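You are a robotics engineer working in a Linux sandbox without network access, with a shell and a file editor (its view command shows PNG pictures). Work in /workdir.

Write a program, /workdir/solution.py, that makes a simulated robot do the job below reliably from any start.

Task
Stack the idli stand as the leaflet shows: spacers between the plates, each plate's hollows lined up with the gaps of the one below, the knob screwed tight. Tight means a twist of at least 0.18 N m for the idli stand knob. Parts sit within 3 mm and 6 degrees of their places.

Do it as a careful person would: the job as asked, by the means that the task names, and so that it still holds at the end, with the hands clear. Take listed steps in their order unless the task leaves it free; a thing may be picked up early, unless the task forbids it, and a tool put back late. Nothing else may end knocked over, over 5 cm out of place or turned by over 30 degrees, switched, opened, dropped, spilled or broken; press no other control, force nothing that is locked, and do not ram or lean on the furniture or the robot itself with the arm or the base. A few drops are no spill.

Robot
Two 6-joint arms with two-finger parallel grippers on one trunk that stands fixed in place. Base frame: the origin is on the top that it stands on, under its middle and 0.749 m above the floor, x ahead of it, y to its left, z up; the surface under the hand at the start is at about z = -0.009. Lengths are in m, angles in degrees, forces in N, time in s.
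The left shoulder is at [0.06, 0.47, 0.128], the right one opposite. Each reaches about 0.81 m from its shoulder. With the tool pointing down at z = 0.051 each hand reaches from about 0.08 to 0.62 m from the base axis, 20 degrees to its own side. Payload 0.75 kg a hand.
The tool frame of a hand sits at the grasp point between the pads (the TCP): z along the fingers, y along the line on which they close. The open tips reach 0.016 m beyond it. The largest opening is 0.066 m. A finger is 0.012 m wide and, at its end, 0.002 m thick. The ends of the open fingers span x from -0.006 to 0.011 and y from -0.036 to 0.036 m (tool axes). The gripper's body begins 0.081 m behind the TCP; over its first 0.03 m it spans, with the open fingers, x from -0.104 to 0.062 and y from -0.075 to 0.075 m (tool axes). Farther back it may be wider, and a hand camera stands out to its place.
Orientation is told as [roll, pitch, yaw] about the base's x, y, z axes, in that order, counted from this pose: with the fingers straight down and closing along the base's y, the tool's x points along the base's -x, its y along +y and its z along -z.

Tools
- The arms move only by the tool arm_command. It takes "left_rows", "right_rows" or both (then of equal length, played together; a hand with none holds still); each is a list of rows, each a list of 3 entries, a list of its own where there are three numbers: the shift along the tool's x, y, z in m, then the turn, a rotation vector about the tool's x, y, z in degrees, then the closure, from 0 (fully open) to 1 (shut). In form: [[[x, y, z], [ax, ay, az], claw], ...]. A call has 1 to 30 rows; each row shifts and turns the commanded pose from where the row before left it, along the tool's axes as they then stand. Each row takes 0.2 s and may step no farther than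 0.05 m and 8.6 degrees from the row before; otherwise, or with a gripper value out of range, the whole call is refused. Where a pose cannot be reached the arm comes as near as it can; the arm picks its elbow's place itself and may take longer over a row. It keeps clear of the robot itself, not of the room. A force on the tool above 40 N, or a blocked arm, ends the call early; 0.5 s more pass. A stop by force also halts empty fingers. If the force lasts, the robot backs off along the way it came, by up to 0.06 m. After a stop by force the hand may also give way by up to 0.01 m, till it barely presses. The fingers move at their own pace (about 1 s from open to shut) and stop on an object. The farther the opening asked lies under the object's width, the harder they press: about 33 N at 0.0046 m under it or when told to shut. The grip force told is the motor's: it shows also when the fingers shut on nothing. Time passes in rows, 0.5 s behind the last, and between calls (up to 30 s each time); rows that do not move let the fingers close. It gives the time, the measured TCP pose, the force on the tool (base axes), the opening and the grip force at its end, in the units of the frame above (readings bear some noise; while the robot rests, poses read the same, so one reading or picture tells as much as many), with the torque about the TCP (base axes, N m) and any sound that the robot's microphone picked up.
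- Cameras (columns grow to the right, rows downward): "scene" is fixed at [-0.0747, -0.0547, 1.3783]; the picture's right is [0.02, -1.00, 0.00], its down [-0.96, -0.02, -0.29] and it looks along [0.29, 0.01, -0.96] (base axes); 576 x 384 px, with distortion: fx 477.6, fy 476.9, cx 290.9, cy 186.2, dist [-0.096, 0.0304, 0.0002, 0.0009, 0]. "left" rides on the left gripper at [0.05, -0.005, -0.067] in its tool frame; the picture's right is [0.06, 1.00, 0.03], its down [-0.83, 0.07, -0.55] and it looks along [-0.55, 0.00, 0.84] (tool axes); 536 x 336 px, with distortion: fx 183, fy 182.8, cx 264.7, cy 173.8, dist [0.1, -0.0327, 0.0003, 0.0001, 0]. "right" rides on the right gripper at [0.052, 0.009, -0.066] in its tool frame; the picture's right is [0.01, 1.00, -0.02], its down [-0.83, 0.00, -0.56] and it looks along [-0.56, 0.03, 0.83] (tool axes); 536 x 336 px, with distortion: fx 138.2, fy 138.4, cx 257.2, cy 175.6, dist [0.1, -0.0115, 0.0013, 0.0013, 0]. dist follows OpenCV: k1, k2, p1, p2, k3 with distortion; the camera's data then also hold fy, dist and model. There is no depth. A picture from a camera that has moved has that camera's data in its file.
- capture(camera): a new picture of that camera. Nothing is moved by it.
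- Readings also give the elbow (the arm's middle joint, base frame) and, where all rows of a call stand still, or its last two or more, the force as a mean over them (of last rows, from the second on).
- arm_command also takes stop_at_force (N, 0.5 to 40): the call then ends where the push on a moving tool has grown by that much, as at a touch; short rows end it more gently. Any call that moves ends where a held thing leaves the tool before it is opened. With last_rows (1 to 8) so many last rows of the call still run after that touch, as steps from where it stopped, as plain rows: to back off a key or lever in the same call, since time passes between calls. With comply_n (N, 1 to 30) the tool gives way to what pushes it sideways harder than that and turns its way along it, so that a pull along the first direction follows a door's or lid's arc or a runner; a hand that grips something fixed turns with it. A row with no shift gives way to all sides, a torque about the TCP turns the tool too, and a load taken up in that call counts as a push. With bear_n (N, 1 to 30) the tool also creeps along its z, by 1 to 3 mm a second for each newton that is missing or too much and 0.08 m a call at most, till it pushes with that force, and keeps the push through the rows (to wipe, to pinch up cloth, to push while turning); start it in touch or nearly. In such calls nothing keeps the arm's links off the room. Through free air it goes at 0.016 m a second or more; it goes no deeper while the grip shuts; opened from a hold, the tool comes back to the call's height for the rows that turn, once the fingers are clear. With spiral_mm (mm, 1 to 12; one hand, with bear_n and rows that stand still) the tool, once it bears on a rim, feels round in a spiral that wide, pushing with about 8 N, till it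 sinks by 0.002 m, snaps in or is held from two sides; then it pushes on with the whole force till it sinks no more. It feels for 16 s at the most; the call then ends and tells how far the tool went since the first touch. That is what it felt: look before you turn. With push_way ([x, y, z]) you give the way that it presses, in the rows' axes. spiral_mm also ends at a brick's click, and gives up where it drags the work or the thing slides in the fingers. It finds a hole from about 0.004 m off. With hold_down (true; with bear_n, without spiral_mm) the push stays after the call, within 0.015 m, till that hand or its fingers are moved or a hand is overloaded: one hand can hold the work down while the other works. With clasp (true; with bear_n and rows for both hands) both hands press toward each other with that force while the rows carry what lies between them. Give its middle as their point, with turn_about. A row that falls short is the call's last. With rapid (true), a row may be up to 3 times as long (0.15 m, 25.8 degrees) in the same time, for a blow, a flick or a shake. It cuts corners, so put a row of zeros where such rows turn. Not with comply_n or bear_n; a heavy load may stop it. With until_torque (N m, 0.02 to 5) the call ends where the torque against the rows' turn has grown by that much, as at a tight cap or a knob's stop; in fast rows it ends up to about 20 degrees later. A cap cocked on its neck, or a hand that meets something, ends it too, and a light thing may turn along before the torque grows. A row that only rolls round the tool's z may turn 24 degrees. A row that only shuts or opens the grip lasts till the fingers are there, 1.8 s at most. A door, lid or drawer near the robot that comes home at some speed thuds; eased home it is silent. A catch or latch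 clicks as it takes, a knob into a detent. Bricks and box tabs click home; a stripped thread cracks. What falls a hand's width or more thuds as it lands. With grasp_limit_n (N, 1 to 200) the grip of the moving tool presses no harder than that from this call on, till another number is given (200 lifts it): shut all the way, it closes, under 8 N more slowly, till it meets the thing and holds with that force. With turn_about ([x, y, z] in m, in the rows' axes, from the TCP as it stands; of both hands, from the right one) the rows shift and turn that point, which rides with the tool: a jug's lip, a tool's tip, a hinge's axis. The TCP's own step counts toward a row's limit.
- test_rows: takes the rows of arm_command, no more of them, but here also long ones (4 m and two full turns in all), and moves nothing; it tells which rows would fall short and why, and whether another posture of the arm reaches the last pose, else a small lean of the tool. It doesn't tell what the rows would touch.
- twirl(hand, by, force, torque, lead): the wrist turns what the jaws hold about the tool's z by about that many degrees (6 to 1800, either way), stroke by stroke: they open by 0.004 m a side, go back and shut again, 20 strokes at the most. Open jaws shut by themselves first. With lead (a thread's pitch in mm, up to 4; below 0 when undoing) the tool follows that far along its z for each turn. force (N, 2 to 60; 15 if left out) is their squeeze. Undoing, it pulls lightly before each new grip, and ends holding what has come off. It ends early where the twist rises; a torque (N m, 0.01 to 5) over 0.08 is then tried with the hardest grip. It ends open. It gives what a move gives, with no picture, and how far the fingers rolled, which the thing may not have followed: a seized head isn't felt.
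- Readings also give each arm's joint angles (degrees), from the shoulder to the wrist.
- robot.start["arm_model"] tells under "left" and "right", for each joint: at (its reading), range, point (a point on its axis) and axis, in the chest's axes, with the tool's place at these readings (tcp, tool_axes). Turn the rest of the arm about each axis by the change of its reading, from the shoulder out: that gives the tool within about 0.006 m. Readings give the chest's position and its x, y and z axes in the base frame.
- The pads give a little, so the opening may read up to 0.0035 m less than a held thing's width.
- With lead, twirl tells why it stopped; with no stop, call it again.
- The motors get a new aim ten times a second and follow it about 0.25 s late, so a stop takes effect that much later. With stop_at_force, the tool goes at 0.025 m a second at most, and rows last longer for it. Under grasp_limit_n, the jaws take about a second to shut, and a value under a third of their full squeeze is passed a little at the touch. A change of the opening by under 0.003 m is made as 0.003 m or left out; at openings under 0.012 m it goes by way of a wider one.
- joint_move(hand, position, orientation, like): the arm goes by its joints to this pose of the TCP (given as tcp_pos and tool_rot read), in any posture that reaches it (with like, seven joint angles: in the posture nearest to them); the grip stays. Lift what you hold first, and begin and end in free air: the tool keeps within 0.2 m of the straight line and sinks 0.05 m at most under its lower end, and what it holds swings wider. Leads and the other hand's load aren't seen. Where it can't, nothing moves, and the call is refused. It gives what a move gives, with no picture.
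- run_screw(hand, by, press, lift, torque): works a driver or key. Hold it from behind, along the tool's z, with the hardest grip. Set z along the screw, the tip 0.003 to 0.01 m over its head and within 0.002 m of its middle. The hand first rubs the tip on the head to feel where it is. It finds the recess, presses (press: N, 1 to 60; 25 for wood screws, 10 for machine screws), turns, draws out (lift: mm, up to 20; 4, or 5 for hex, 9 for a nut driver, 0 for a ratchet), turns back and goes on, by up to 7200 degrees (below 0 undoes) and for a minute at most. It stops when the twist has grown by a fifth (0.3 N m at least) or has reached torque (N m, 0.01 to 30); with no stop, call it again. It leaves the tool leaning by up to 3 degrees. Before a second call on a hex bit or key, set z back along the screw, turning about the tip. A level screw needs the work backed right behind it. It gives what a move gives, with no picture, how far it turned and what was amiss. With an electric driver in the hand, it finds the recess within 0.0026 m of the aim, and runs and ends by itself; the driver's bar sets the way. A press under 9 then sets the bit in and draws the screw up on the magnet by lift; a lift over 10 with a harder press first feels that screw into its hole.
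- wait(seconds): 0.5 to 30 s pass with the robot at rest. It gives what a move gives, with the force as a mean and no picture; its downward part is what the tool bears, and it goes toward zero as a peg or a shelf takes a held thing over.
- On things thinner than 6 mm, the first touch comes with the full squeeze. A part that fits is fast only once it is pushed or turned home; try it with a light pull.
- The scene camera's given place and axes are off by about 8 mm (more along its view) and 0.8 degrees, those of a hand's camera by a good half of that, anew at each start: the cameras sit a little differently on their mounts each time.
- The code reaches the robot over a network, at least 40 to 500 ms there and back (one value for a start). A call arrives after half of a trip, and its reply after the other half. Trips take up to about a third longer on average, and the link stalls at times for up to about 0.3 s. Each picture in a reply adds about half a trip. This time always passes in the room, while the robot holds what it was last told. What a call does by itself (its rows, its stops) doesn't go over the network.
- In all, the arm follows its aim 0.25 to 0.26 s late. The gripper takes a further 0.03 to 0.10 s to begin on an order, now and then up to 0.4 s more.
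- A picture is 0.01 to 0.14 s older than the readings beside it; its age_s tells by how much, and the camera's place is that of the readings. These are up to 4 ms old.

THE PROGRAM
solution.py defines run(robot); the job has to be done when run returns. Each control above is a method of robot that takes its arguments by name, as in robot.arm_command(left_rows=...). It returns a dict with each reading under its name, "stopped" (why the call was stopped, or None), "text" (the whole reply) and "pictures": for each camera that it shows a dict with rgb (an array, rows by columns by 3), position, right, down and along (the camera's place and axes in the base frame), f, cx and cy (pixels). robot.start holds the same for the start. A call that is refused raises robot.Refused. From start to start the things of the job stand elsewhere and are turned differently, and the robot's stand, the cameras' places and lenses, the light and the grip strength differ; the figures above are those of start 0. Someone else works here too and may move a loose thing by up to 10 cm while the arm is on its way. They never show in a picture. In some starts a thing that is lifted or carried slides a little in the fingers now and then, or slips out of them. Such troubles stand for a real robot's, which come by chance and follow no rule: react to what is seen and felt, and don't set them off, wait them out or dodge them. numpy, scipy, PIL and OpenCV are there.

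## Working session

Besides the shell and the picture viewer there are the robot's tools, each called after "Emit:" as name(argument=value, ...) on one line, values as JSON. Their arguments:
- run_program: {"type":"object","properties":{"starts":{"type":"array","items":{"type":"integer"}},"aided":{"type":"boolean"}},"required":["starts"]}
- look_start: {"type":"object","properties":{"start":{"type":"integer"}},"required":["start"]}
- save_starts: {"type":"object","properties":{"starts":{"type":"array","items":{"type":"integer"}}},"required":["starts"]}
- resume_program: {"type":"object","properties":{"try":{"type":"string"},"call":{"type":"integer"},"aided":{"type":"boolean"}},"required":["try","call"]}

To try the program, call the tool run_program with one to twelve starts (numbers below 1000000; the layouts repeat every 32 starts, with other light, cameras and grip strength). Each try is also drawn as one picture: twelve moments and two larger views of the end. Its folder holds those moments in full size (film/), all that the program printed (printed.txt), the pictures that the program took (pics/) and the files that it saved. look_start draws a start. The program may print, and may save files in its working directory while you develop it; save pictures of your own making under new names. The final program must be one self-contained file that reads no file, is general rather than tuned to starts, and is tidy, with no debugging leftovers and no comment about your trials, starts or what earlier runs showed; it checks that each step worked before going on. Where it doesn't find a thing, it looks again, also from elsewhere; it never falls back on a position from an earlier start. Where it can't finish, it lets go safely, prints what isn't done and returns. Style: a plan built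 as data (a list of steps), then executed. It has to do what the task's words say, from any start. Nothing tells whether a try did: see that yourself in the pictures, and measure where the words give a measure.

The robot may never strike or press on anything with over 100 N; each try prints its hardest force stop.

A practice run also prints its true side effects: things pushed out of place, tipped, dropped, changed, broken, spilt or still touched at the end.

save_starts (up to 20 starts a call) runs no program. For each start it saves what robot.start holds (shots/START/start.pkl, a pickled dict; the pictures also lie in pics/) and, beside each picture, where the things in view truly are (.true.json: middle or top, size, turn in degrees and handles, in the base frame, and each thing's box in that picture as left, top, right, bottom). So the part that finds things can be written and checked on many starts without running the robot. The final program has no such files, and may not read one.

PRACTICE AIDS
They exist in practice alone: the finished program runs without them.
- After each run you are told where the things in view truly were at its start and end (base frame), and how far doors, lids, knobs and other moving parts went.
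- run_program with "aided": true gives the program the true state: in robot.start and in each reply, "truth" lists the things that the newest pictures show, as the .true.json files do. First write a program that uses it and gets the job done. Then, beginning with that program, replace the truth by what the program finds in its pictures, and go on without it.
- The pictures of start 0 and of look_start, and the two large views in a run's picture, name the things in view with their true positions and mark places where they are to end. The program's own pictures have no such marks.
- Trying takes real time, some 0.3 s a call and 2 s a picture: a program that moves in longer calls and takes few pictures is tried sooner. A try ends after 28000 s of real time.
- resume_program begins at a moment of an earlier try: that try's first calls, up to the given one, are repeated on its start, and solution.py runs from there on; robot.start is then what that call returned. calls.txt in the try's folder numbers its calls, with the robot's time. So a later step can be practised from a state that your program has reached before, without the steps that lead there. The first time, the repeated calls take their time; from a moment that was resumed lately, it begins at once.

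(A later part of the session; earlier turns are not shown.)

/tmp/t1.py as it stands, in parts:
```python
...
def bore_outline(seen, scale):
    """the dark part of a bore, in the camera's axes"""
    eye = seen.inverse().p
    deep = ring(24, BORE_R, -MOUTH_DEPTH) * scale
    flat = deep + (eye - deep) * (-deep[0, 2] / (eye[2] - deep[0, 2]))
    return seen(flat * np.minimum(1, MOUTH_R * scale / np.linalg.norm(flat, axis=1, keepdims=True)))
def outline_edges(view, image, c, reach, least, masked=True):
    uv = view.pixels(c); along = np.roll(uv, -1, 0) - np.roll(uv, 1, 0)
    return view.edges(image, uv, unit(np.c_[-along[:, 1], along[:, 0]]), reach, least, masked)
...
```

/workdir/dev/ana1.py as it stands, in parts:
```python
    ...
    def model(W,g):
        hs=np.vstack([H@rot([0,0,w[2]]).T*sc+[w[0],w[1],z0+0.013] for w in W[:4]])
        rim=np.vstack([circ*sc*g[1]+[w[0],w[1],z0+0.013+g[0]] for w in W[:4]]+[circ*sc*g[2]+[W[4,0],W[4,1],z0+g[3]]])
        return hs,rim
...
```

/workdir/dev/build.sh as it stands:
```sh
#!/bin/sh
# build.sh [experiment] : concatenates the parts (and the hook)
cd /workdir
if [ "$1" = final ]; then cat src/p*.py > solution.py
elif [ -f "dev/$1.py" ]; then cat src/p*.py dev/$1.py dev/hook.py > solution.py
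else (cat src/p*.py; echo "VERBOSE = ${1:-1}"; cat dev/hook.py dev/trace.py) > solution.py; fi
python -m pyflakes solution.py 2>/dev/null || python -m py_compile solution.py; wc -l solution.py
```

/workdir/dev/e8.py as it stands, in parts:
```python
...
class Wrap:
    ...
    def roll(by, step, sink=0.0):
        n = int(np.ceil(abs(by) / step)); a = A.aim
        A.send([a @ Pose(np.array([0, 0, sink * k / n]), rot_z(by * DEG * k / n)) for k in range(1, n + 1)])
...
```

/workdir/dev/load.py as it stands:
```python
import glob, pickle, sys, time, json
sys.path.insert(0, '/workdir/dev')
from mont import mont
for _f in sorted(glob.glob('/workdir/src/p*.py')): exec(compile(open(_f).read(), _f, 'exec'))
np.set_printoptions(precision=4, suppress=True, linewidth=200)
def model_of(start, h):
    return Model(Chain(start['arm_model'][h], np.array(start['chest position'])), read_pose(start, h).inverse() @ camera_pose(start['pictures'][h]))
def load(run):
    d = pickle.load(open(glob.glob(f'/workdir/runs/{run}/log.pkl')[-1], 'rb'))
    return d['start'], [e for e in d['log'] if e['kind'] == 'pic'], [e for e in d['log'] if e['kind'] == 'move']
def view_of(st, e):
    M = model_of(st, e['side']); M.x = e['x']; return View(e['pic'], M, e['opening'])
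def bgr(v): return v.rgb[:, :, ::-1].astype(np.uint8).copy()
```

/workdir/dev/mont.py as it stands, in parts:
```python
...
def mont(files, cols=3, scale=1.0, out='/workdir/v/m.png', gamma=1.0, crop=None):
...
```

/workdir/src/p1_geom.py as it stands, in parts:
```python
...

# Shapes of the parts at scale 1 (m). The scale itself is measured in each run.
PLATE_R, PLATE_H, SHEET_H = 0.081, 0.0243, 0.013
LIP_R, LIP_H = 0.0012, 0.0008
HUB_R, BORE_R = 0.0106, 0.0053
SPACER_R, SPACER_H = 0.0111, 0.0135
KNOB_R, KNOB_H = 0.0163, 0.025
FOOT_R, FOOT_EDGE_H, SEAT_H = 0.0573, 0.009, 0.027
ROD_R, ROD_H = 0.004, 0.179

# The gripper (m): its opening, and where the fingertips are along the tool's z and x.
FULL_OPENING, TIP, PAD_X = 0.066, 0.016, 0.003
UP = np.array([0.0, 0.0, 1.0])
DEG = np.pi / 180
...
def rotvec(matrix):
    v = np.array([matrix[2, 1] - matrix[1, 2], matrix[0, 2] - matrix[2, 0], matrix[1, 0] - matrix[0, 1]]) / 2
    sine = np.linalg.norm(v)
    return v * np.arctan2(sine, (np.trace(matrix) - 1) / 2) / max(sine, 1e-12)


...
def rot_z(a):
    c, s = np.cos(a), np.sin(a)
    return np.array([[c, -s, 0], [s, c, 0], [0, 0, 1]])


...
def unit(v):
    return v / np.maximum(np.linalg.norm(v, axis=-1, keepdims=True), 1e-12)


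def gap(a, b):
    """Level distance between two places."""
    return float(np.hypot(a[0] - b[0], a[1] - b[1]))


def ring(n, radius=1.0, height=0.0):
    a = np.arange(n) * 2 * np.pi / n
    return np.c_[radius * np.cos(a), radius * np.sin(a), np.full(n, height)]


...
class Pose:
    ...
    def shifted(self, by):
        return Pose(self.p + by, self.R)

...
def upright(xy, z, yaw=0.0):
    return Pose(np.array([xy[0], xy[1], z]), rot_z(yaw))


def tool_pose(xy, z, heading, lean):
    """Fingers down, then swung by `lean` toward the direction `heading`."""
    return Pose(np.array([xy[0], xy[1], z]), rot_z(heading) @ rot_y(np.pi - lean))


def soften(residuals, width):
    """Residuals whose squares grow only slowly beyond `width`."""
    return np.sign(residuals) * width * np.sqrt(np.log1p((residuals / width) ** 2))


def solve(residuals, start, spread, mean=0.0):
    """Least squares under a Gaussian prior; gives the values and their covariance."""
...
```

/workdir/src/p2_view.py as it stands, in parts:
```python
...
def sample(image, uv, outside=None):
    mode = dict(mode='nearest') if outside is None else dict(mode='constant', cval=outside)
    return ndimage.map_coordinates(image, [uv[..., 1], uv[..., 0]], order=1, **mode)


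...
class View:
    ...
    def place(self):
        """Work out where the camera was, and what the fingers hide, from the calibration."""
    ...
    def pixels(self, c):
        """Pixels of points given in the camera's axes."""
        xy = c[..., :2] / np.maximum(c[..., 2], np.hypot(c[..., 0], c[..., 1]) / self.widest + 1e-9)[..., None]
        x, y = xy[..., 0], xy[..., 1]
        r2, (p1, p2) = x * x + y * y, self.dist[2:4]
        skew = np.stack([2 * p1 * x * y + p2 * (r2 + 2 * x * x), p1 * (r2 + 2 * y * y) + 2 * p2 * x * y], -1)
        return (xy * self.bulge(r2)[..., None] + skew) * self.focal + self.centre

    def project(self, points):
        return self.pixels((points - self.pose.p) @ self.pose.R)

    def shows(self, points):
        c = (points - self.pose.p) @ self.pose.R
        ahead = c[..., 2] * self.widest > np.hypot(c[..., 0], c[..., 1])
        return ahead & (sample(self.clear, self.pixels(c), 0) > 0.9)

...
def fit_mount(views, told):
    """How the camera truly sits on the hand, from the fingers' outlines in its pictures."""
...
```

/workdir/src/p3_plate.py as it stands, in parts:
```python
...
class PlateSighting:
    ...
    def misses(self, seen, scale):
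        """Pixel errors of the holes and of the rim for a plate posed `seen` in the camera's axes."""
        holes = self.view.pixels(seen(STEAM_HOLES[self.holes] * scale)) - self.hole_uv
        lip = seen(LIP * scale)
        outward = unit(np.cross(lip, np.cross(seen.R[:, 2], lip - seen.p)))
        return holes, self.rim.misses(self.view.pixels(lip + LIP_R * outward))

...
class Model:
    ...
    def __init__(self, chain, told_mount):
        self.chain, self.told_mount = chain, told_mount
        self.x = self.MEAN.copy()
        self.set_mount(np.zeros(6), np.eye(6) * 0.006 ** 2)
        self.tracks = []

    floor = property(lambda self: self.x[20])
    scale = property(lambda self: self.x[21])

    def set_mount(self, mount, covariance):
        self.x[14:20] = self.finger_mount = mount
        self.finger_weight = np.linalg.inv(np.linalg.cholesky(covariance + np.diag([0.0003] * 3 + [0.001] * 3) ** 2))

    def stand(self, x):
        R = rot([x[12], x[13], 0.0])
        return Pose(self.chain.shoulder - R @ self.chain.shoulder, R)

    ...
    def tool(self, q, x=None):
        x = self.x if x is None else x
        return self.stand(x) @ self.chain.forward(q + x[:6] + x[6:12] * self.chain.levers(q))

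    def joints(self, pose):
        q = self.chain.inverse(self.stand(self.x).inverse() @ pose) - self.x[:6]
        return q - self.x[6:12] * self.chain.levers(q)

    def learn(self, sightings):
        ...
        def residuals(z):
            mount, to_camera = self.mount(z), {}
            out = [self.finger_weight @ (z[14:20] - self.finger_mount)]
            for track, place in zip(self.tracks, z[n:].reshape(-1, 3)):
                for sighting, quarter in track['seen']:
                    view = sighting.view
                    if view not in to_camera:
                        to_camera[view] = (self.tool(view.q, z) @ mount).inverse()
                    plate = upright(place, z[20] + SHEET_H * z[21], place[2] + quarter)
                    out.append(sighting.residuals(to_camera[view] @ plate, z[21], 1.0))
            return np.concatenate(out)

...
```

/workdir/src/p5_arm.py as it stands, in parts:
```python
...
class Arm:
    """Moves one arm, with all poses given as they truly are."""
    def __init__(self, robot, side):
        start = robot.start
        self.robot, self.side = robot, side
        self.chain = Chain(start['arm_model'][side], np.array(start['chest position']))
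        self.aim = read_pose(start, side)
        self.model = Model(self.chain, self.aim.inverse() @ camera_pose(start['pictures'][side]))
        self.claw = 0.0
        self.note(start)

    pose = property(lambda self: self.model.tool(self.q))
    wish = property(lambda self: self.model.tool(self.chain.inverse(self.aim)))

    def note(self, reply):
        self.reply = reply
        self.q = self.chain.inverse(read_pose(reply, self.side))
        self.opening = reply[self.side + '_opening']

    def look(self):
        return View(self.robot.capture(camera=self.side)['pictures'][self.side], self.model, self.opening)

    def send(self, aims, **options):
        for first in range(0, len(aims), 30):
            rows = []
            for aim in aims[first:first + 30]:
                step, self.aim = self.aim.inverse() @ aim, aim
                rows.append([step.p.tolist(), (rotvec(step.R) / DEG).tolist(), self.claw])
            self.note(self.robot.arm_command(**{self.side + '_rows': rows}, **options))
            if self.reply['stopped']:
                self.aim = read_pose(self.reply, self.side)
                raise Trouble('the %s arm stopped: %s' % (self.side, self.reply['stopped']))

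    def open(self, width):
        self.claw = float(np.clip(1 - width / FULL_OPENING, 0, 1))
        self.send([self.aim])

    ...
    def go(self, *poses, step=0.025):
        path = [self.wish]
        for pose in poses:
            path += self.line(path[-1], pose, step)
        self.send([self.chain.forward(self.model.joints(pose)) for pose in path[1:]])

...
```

View /workdir/v/m.png

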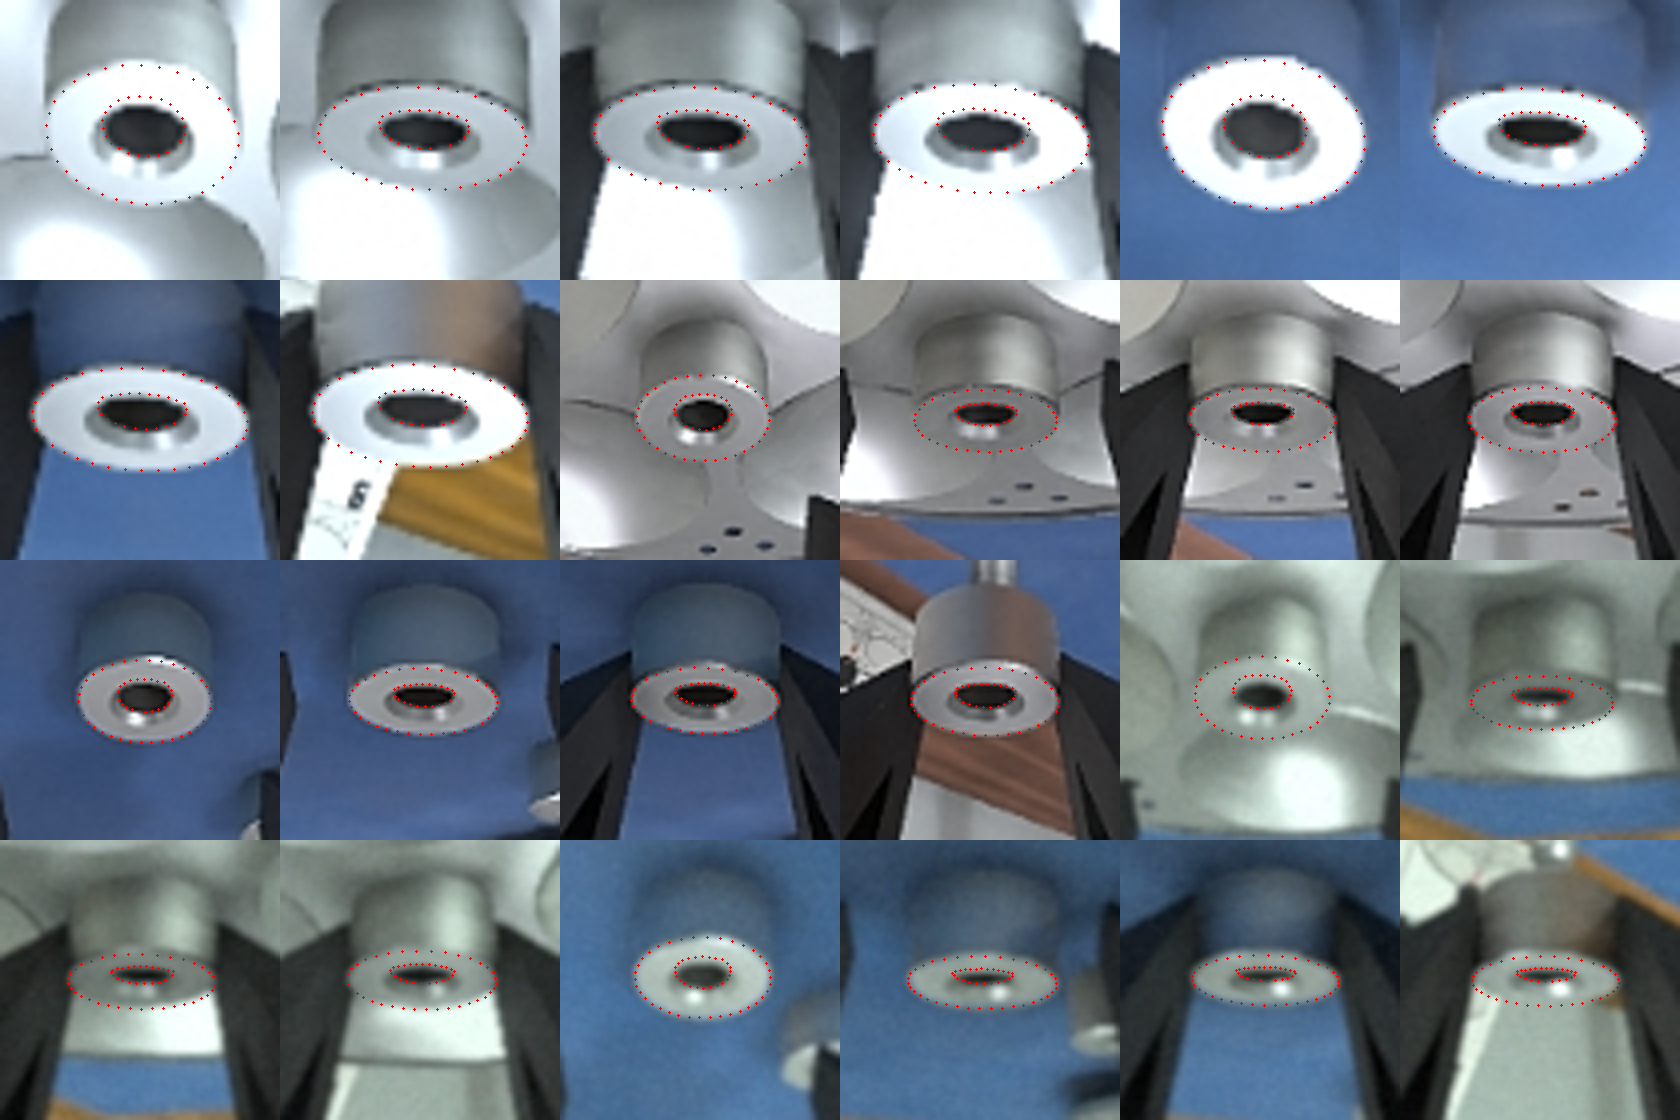

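```bash
cd /workdir && cat >> /tmp/t1.py <<'E'
D=[d for d in data if not d[5]]
def res(g):
    global BORE_R, MOUTH_R, MOUTH_DEPTH
    BORE_R, MOUTH_R, MOUTH_DEPTH = g/1000
    return np.concatenate([e1.misses(v.pixels(bore_outline(S,s))) for v,S,s,e1 in E])
g=np.array([4.4,6.,1.5])
for it in range(3):
    BORE_R, MOUTH_R, MOUTH_DEPTH = g/1000; E=[]
    for v,S,s,e1,e2,_,j in D:
        x,_=solve(lambda x: soften(e2.misses(v.pixels(S.shifted(x)(ring(36,0.011*s)))),.5)/.3,np.zeros(3),[.01]*3)
        S=S.shifted(x); E.append((v,S,s,outline_edges(v,-np.log(v.bright+30)*100,bore_outline(S,s),2,8,False)))
    r=least_squares(res,g,loss='soft_l1',f_scale=.3); g=r.x; print('GEOM',g,np.sqrt(np.mean(r.fun**2)))
E
python /tmp/t1.py | grep GEOM
cat > /tmp/t2.py <<'E'
exec(open('/workdir/dev/load.py').read())
def rod_profile(view, xy, heights, radius, half=0.04, step=0.0002):
    """How well a rod fits at each place on a line across the view through xy."""
    across = unit(np.cross(UP, np.r_[xy, 0] - view.pose.p))
    offsets = np.arange(-half, half, step)
    points = np.r_[xy, 0] + offsets[:, None, None] * across + heights[:, None] * UP
    uv = view.project(points)
    per_cell = np.linalg.norm(uv[len(uv) // 2, 0] - uv[len(uv) // 2 + 1, 0])
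    colour = np.log(np.stack([sample(c, uv) for c in view.rgb.transpose(2, 0, 1)], -1) + 30)
    slope = np.linalg.norm(ndimage.gaussian_filter(colour, (0.6 / per_cell, 1.5, 0), order=(1, 0, 0)), axis=2) / per_cell
    edge = slope / (slope + 0.05) * view.shows(points)
    k = round(radius / step)
    return across, offsets, np.sqrt(np.roll(edge, k, 0) * np.roll(edge, -k, 0)).mean(1), colour
def find_rod(views, xy, heights, radius, half=0.015):
    grid = np.mgrid[-half:half:0.0002, -half:half:0.0002].reshape(2, -1).T + xy
    scores = []
    for view in views:
        across, offsets, fit, _ = rod_profile(view, xy, heights, radius)
        ray, ahead = grid - view.pose.p[:2], xy - view.pose.p[:2]
        scores.append(np.interp(ray @ across[:2] * (ahead @ ahead) / (ray @ ahead), offsets, fit))
    scores = np.array(scores); best = scores.sum(0).argmax()
    far = np.linalg.norm(grid - grid[best], axis=1) > 0.004
    return grid[best], scores[:, best], scores.mean(0)[far].max()
ims=[]
for run in ('011_start18','011_start8','011_start29'):
    st,P,Mv=load(run)
    for n in range(7):
        k=8+12*n+9
        if k+2>=len(P): continue
        V=[view_of(st,P[k+j]) for j in range(3)]; M=V[0].model; s=M.scale
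        g=view_of(st,P[k-2]).tool([PAD_X,0,0.011])
        top=M.floor+ROD_H*s; seat=M.floor+(0.0292+0.024*((n+2)//2)+0.013*((n+1)//2))*s
        H=np.linspace(max(seat+0.002,top-0.045),top-0.002,24)
        xy,sc,sc2=find_rod(V,g[:2],H,ROD_R*s)
        ft=[t for j in range(3) for t in P[k+j]['truth'] if t['name']=='idli stand foot']
        t=np.array(ft[0]['centre'][:2]) if ft else np.zeros(2)*np.nan
        print(run,n,sc.round(2),'%.2f'%sc2,'vs hand',((xy-g[:2])*1000).round(1),'vs truth',((xy-t)*1000).round(1), ft[0]['tilt'] if ft else '')
        if n in (0,3,5,6):
          for v in V:
            c=v.project(np.r_[xy,top-0.015]).astype(int); im=cv2.copyMakeBorder(bgr(v),50,50,50,50,0)[c[1]+5:c[1]+95,c[0]+5:c[0]+95]
            im=cv2.resize(im,None,fx=3,fy=3,interpolation=cv2.INTER_CUBIC); a=unit(np.cross(UP,np.r_[xy,0]-v.pose.p))
            for sg in (-1,1):
                for u in v.project(np.r_[xy,0]+np.r_[H[::4],top][:,None]*UP+sg*a*ROD_R*s): cv2.circle(im,tuple(np.round((u-c+45.5)*3-.5).astype(int)),1,(0,0,255),-1)
            ims.append(im)
mont(ims,6,1)
E
python /tmp/t2.py
```

```text
GEOM [4.3175 5.4266 1.5168] 0.32808950927272856
GEOM [4.3303 5.4097 1.5278] 0.3173434286734071
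GEOM [4.3281 5.4068 1.5266] 0.3133901270157819
011_start18 0 [0.67 0.65 0.65] 0.44 vs hand [0.2 1.2] vs truth [-0.9  5.7] 0
011_start18 1 [0.69 0.68 0.67] 0.50 vs hand [-0.6  0.8] vs truth [-1.4  6.2] 0
011_start18 2 [0.74 0.69 0.68] 0.56 vs hand [-2.2  0.8] vs truth [-1.2  6.2] 0
011_start18 3 [0.67 0.69 0.67] 0.52 vs hand [-1.  -0.2] vs truth [-1.2  5.9] 0
011_start18 4 [0.73 0.58 0.72] 0.51 vs hand [-1.8  0.2] vs truth [-1.1  5.9] 0
011_start18 5 [0.78 0.57 0.68] 0.57 vs hand [-1.6 -1. ] vs truth [-0.6  5.6] 0
011_start18 6 [0.75 0.73 0.63] 0.62 vs hand [-0.2  0.4] vs truth [-0.6  5.8] 0
011_start8 0 [0.76 0.75 0.72] 0.55 vs hand [0. 0.] vs truth [-0.3 -8.3] 0
011_start8 1 [0.76 0.74 0.75] 0.55 vs hand [-1.8 -2.4] vs truth [ 0. -8.] 0
011_start8 2 [0.81 0.82 0.75] 0.59 vs hand [-1.6 -1. ] vs truth [-0.3 -8.3] 0
011_start8 3 [0.79 0.82 0.75] 0.60 vs hand [-1.6 -1.2] vs truth [-0.6 -8.5] 0
011_start8 4 [0.76 0.73 0.74] 0.65 vs hand [-0.8 -1.4] vs truth [ 0.2 -7.9] 0
011_start8 5 [0.72 0.79 0.75] 0.65 vs hand [-1.  -0.6] vs truth [-0.4 -8.1] 0
011_start8 6 [0.75 0.66 0.62] 0.65 vs hand [ 0.  -0.4] vs truth [ 0.4 -8.1] 0
011_start29 0 [0.74 0.73 0.72] 0.56 vs hand [-1.2 -1. ] vs truth [-1.5  2.9] 0
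011_start29 1 [0.72 0.73 0.68] 0.56 vs hand [0.2 0.8] vs truth [-1.3  2.9] 0
011_start29 2 [0.63 0.75 0.58] 0.52 vs hand [0.4 1. ] vs truth [-1.5  2.9] 0
011_start29 3 [0.68 0.76 0.54] 0.55 vs hand [-0.4 -0.8] vs truth [-1.5  2.8] 0
```

View /workdir/v/m.png

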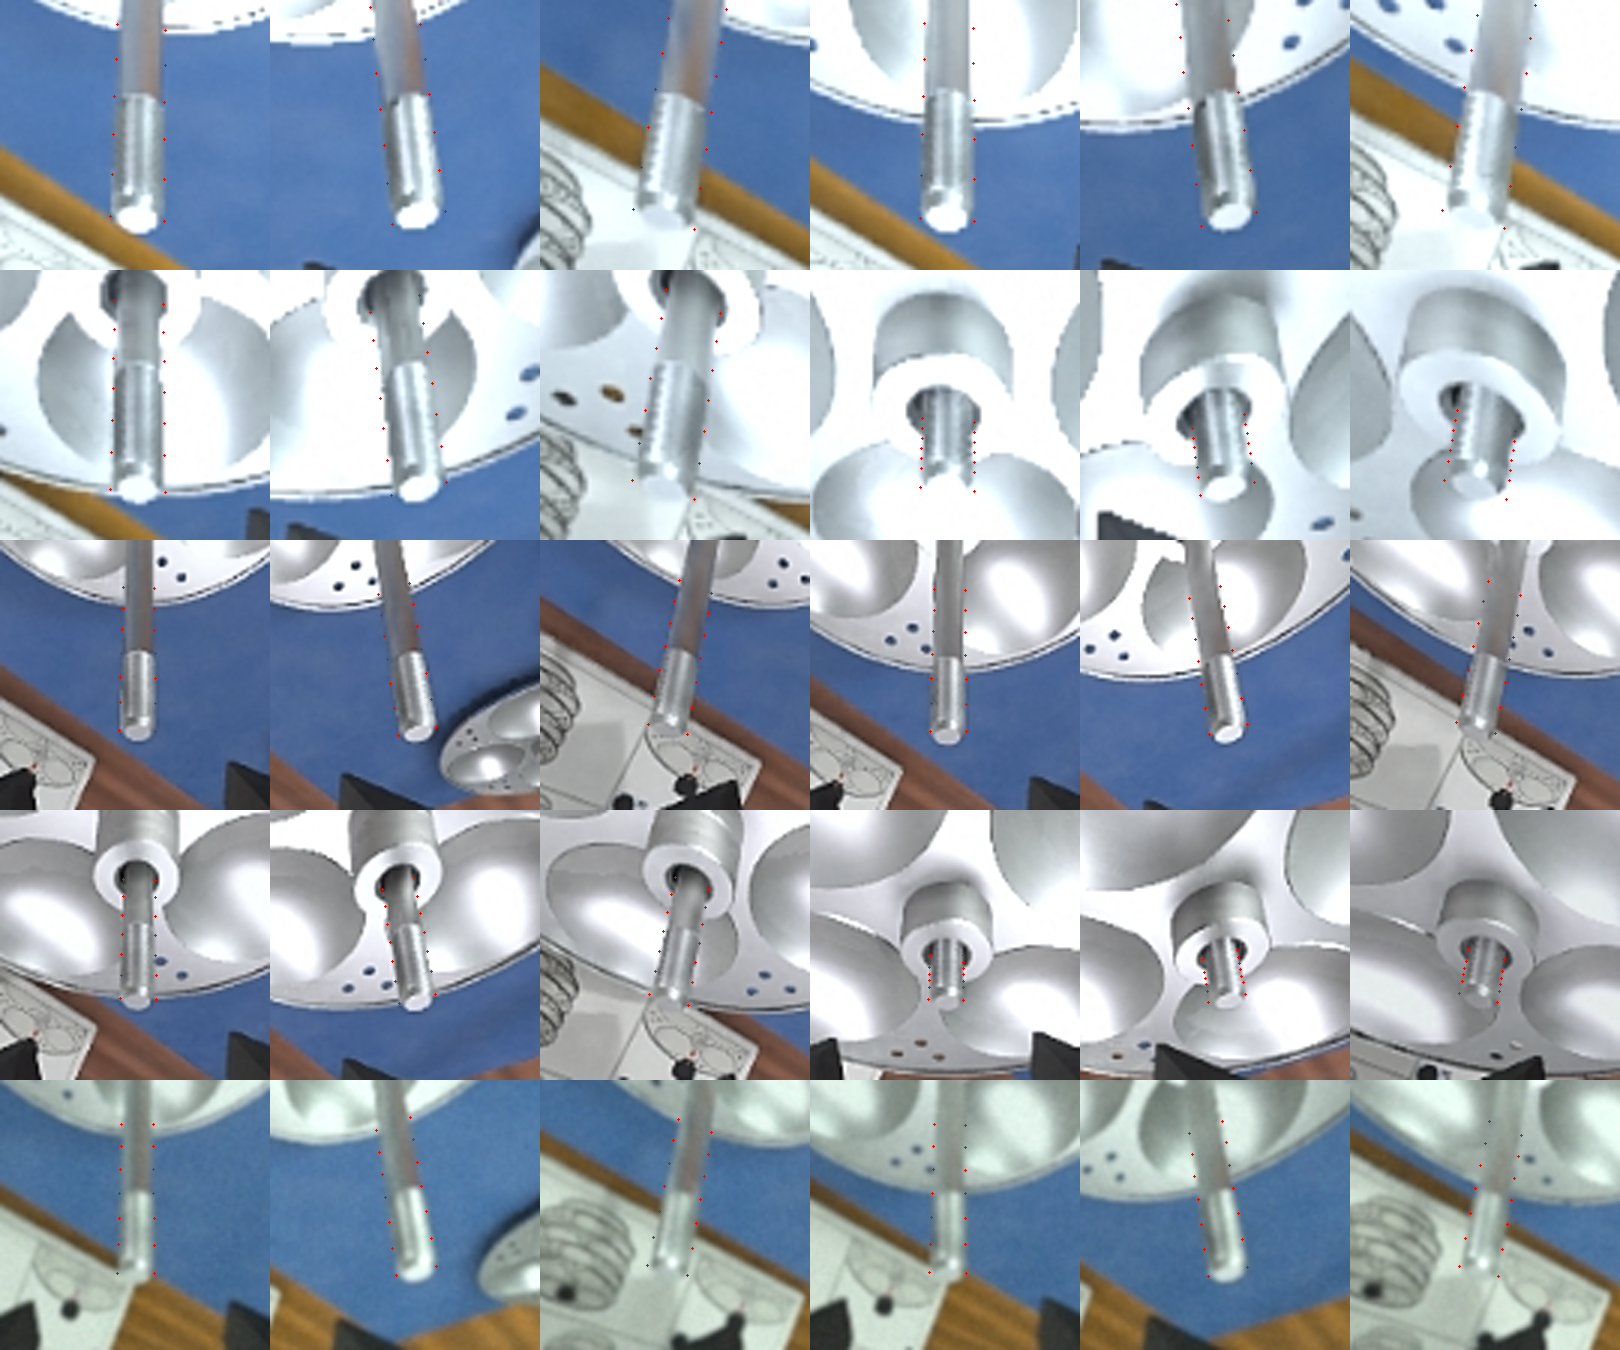

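```bash
cd /workdir && python - <<'E'
import json,glob,collections,numpy as np
c=collections.Counter(); md=[]
for n in range(32):
    T=json.load(open(glob.glob(f'shots/{n}/pics/*scene*.true.json')[0]))['things']
    for t in T: c[(t['name'],t.get('tilt'))]+=1
    f=[t for t in T if 'foot' in t['name']]
    if f: md.append(min(np.hypot(*(np.array(t['centre'][:2])-f[0]['centre'][:2]))-t['size'][0] for t in T if t['name']=='idli plate'))
print(c); print(np.sort(md).round(3))
E
grep -v '\[pic' runs/014_start18/printed.txt | awk 'NR<6 || (NR>95 && NR%6<2)' | cut -c1-170 | tail -50
```

```text
Counter({('idli plate', 0): 128, ('steel spacer', 0): 96, ('idli stand knob', 0): 32, ('idli stand foot', 0): 32, ('blue work board', 0): 32, ('idli stand leaflet', 0): 29, ('steel liner', 0): 19, ('green checked napkin', None): 2})
[-0.     0.004  0.005  0.005  0.006  0.007  0.007  0.007  0.008  0.009
  0.009  0.01   0.011  0.012  0.013  0.013  0.014  0.014  0.014  0.015
  0.018  0.02   0.02   0.022  0.023  0.024  0.024  0.03   0.031  0.033
  0.034  0.035]
start 373.6 q6 -0.7 trail -1.13 p [ 275.  -180.7  202.2] F [1.1, 6.4, 4.9] M [-0.01, 0.05, -0.12] 0.0301 33.1 
      [('plate', [276, -187, 153], 2, 0), (' knob', [276, -187, 184], 67, 0)]
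back 384.2 q6 -129.1 trail -0.87 p [ 276.2 -182.4  198.7] F [-0.2, 0.2, 0.1] M [0.04, 0.0, -0.08] 0.0451 0.2 
shut 385.4 q6 -129.5 trail -0.53 p [ 275.4 -181.5  198.7] F [1.5, 0.7, 0.1] M [-0.04, -0.06, -0.06] 0.0308 32.4 
press 387.1 q6 -129.5 trail -0.49 p [ 275.7 -181.6  198.4] F [-0.6, -1.7, 13.1] M [0.11, -0.01, -0.03] 0.0308 32.9 
press 686.7 q6 -128.7 trail -1.30 p [ 273.7 -181.5  192.3] F [-0.1, 2.0, 8.3] M [0.4, -0.14, -0.06] 0.0304 33.3 
      [('plate', [274, -188, 153], 0, 0), (' knob', [274, -187, 178], 47, 0)]
turn 705.3 q6 40.6 trail -0.57 p [ 271.9 -180.9  190.9] F [0.6, -0.1, 6.4] M [0.26, 0.15, 0.13] 0.0304 33.2 
      [('plate', [274, -188, 153], -1, 0), (' knob', [274, -187, 177], -123, 0)]
      [('plate', [274, -188, 153], -2, 0), (' knob', [274, -187, 177], 165, 0)]
fine 715.8 q6 113.0 trail -0.05 p [ 272.2 -180.7  190.2] F [1.3, 0.0, 5.9] M [0.06, 0.13, 0.22] 0.0304 33.1 
      [('plate', [274, -188, 153], -2, 0), (' knob', [274, -187, 177], 161, 0)]
fine 719.5 q6 116.9 trail 0.13 p [ 272.3 -180.7  190.2] F [1.6, 0.5, 5.3] M [0.02, 0.1, 0.22] 0.0304 33.0 
      [('plate', [274, -188, 153], -3, 0), (' knob', [274, -187, 177], 158, 0)]
fine 723.3 q6 121.4 trail -0.37 p [ 272.4 -180.7  190.1] F [2.4, 1.6, 6.5] M [0.04, 0.14, 0.29] 0.0304 32.8 
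      [('plate', [274, -188, 153], -3, 0), (' knob', [274, -187, 177], 154, 0)]
fine 727.5 q6 125.2 trail -0.17 p [ 272.5 -180.7  190.1] F [1.8, 0.7, 5.1] M [0.0, 0.15, 0.32] 0.0304 33.4 
      [('plate', [274, -188, 153], -4, 0), (' knob', [274, -187, 177], 150, 0)]
fine 731.2 q6 129.2 trail -0.25 p [ 272.7 -180.7  190. ] F [3.1, 1.7, 5.8] M [0.05, 0.09, 0.36] 0.0304 33.1 
      [('plate', [274, -188, 153], -4, 0), (' knob', [274, -187, 177], 146, 0)]
fine 735.0 q6 133.2 trail -0.20 p [ 272.5 -180.6  190.3] F [1.9, 1.5, 6.3] M [0.04, 0.11, 0.37] 0.0304 32.6 
      [('plate', [274, -188, 153], -5, 0), (' knob', [274, -187, 177], 142, 0)]
fine 738.9 q6 136.9 trail 0.11 p [ 272.6 -180.6  190.3] F [3.9, 2.2, 6.1] M [0.06, 0.14, 0.39] 0.0304 33.3 
      [('plate', [274, -188, 153], -5, 0), (' knob', [274, -187, 177], 139, 0)]
fine 742.7 q6 141.2 trail -0.18 p [ 272.7 -180.5  190.2] F [2.3, 2.5, 6.0] M [-0.06, 0.1, 0.45] 0.0304 33.1 
      [('plate', [274, -188, 153], -6, 0), (' knob', [274, -187, 177], 135, 0)]
fine 746.5 q6 145.1 trail -0.06 p [ 272.7 -180.4  190.2] F [3.1, 2.2, 6.1] M [-0.02, 0.11, 0.48] 0.0304 33.6 
      [('plate', [274, -188, 153], -7, 0), (' knob', [274, -187, 177], 132, 0)]
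fine 750.3 q6 149.1 trail -0.14 p [ 272.8 -180.2  190.1] F [2.6, 2.5, 5.1] M [-0.04, 0.14, 0.44] 0.0304 32.8 
```

```bash
cd /workdir && mkdir -p old && cp -r src old/src_v1 && python - <<'E'
import re
p='src/p1_geom.py'; s=open(p).read()
a=s.index('# Shapes of the parts'); b=s.index('# The gripper (m)')
s=s[:a]+'''# Shapes of the parts at scale 1 (m). The scale itself is measured in each run.
PLATE_R, PLATE_H, SHEET_H = 0.081, 0.0243, 0.013
LIP_R, LIP_H = 0.0012, 0.0008
HUB_R, SPACER_H = 0.011, 0.0132
BORE_R, MOUTH_R, MOUTH_DEPTH = 0.00433, 0.0054, 0.0015
KNOB_R, KNOB_H = 0.0163, 0.025
FOOT_R, FOOT_EDGE_H, SEAT_H = 0.0573, 0.009, 0.029
ROD_R, ROD_H, THREAD_R, THREAD_H = 0.0034, 0.179, 0.0039, 0.022

'''+s[b:]
open(p,'w').write(s)
p='src/p3_plate.py'; s=open(p).read()
s=s.replace('''        self.tracks = []

    floor = property(lambda self: self.x[20])
''','''        self.tracks = []
        self.to_work = upright((0, 0), 0.0)

''')
s=s.replace("return Pose(self.chain.shoulder - R @ self.chain.shoulder, R)","return self.to_work @ Pose(self.chain.shoulder - R @ self.chain.shoulder - x[20] * UP, R)")
s=s.replace("upright(place, z[20] + SHEET_H * z[21], place[2] + quarter)","upright(place, SHEET_H * z[21], place[2] + quarter)")
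open(p,'w').write(s)
p='src/p5_arm.py'; s=open(p).read()
s=s.replace('''        self.claw = 0.0
''','''        self.top_edge = unit(np.array([0, -start['pictures'][side]['cy'], start['pictures'][side]['f']]))
        self.claw = 0.0
''')
s=s.replace('''    def look(self):''','''    def bearing(self, place):
        return np.arctan2(place[1] - self.shoulder[1], place[0] - self.shoulder[0])

    def ease(self, pose):
        return self.chain.ease(self.model.joints(pose))

    def viewpoint(self, point, z, heading, lean):
        """The tool's pose at height z from which `point` shows between the fingertips and the picture's edge."""
        mount, tool = self.model.mount(), tool_pose((0, 0), z, heading, lean)
        gaze = tool.R @ ((mount.R @ self.top_edge + unit([PAD_X, 0, TIP] - mount.p)) * [1, 0, 1])
        eye = tool(mount.p)
        return tool.shifted(point - eye - gaze * (point[2] - eye[2]) / gaze[2])

    def look(self):''')
s=s.replace('''    pose = property(''','''    shoulder = property(lambda self: self.model.to_work(self.chain.shoulder))
    pose = property(''')
s=s.replace("rows.append([step.p.tolist(), (rotvec(step.R) / DEG).tolist(), self.claw])","rows.append([step.p.round(7).tolist(), (rotvec(step.R) / DEG).round(5).tolist(), self.claw])")
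open(p,'w').write(s)
E
cat > dev/e9.py <<'E'
VERBOSE = 0
SURVEY = ((0.28, 5), (0.17, 35), (0.39, 30), (0.29, 60), (0.46, 48), (0.42, 68), (0.58, 55), (0.62, 72))
def run(robot):
    L, R = Arm(robot, 'left'), Arm(robot, 'right')
    def park(A): A.go(tool_pose(A.shoulder + [0.24, 0, 0], 0.27, 0, 0))
    park(L); park(R)
    for A in (L, R):
        M = A.model; sg = -np.sign(A.shoulder[1]); V = []
        for r, b in SURVEY:
            p = A.shoulder * [1, 1, 0] + rot_z(sg * b * DEG)[:, 0] * r
            T = next(T for T in (A.viewpoint(p, 0.25, A.bearing(p), l * DEG) for l in (0, 10, 20, 30, 40)) if A.ease(T) > 10 * DEG)
            A.go(T); V.append(A.look())
            if len(V) == 3: A.open(0.025); V.append(A.look()); A.open(0.066)
        M.set_mount(*fit_mount(V[1:5], M.told_mount))
        foot = [t for t in robot.start['truth'] if 'foot' in t['name']][0]
        pl = sorted([t['centre'] for t in robot.start['truth'] if t['name'] == 'idli plate'], key=lambda c: gap(c, A.shoulder))
        for c, views in ((pl[1], ((0.13, 0, 20),)), (pl[0], ((0.15, 45, 0), (0.09, -30, 0), (0.08, 30, 25)))):
            c = np.array(c); b = A.bearing(c)
            Ts = [A.viewpoint(c, z, b + sg * h * DEG, l * DEG) for z, h, l in views]
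            print(A.side, [round(A.ease(T) / DEG) for T in Ts])
            A.go(Pose(np.r_[Ts[0].p[:2], 0.25], Ts[0].R))
            for T in Ts: A.go(T); A.look()
            A.go(Pose(np.r_[T.p[:2], 0.25], T.R))
        park(A)
E
dev/build.sh e9
```

```text
661 solution.py
```

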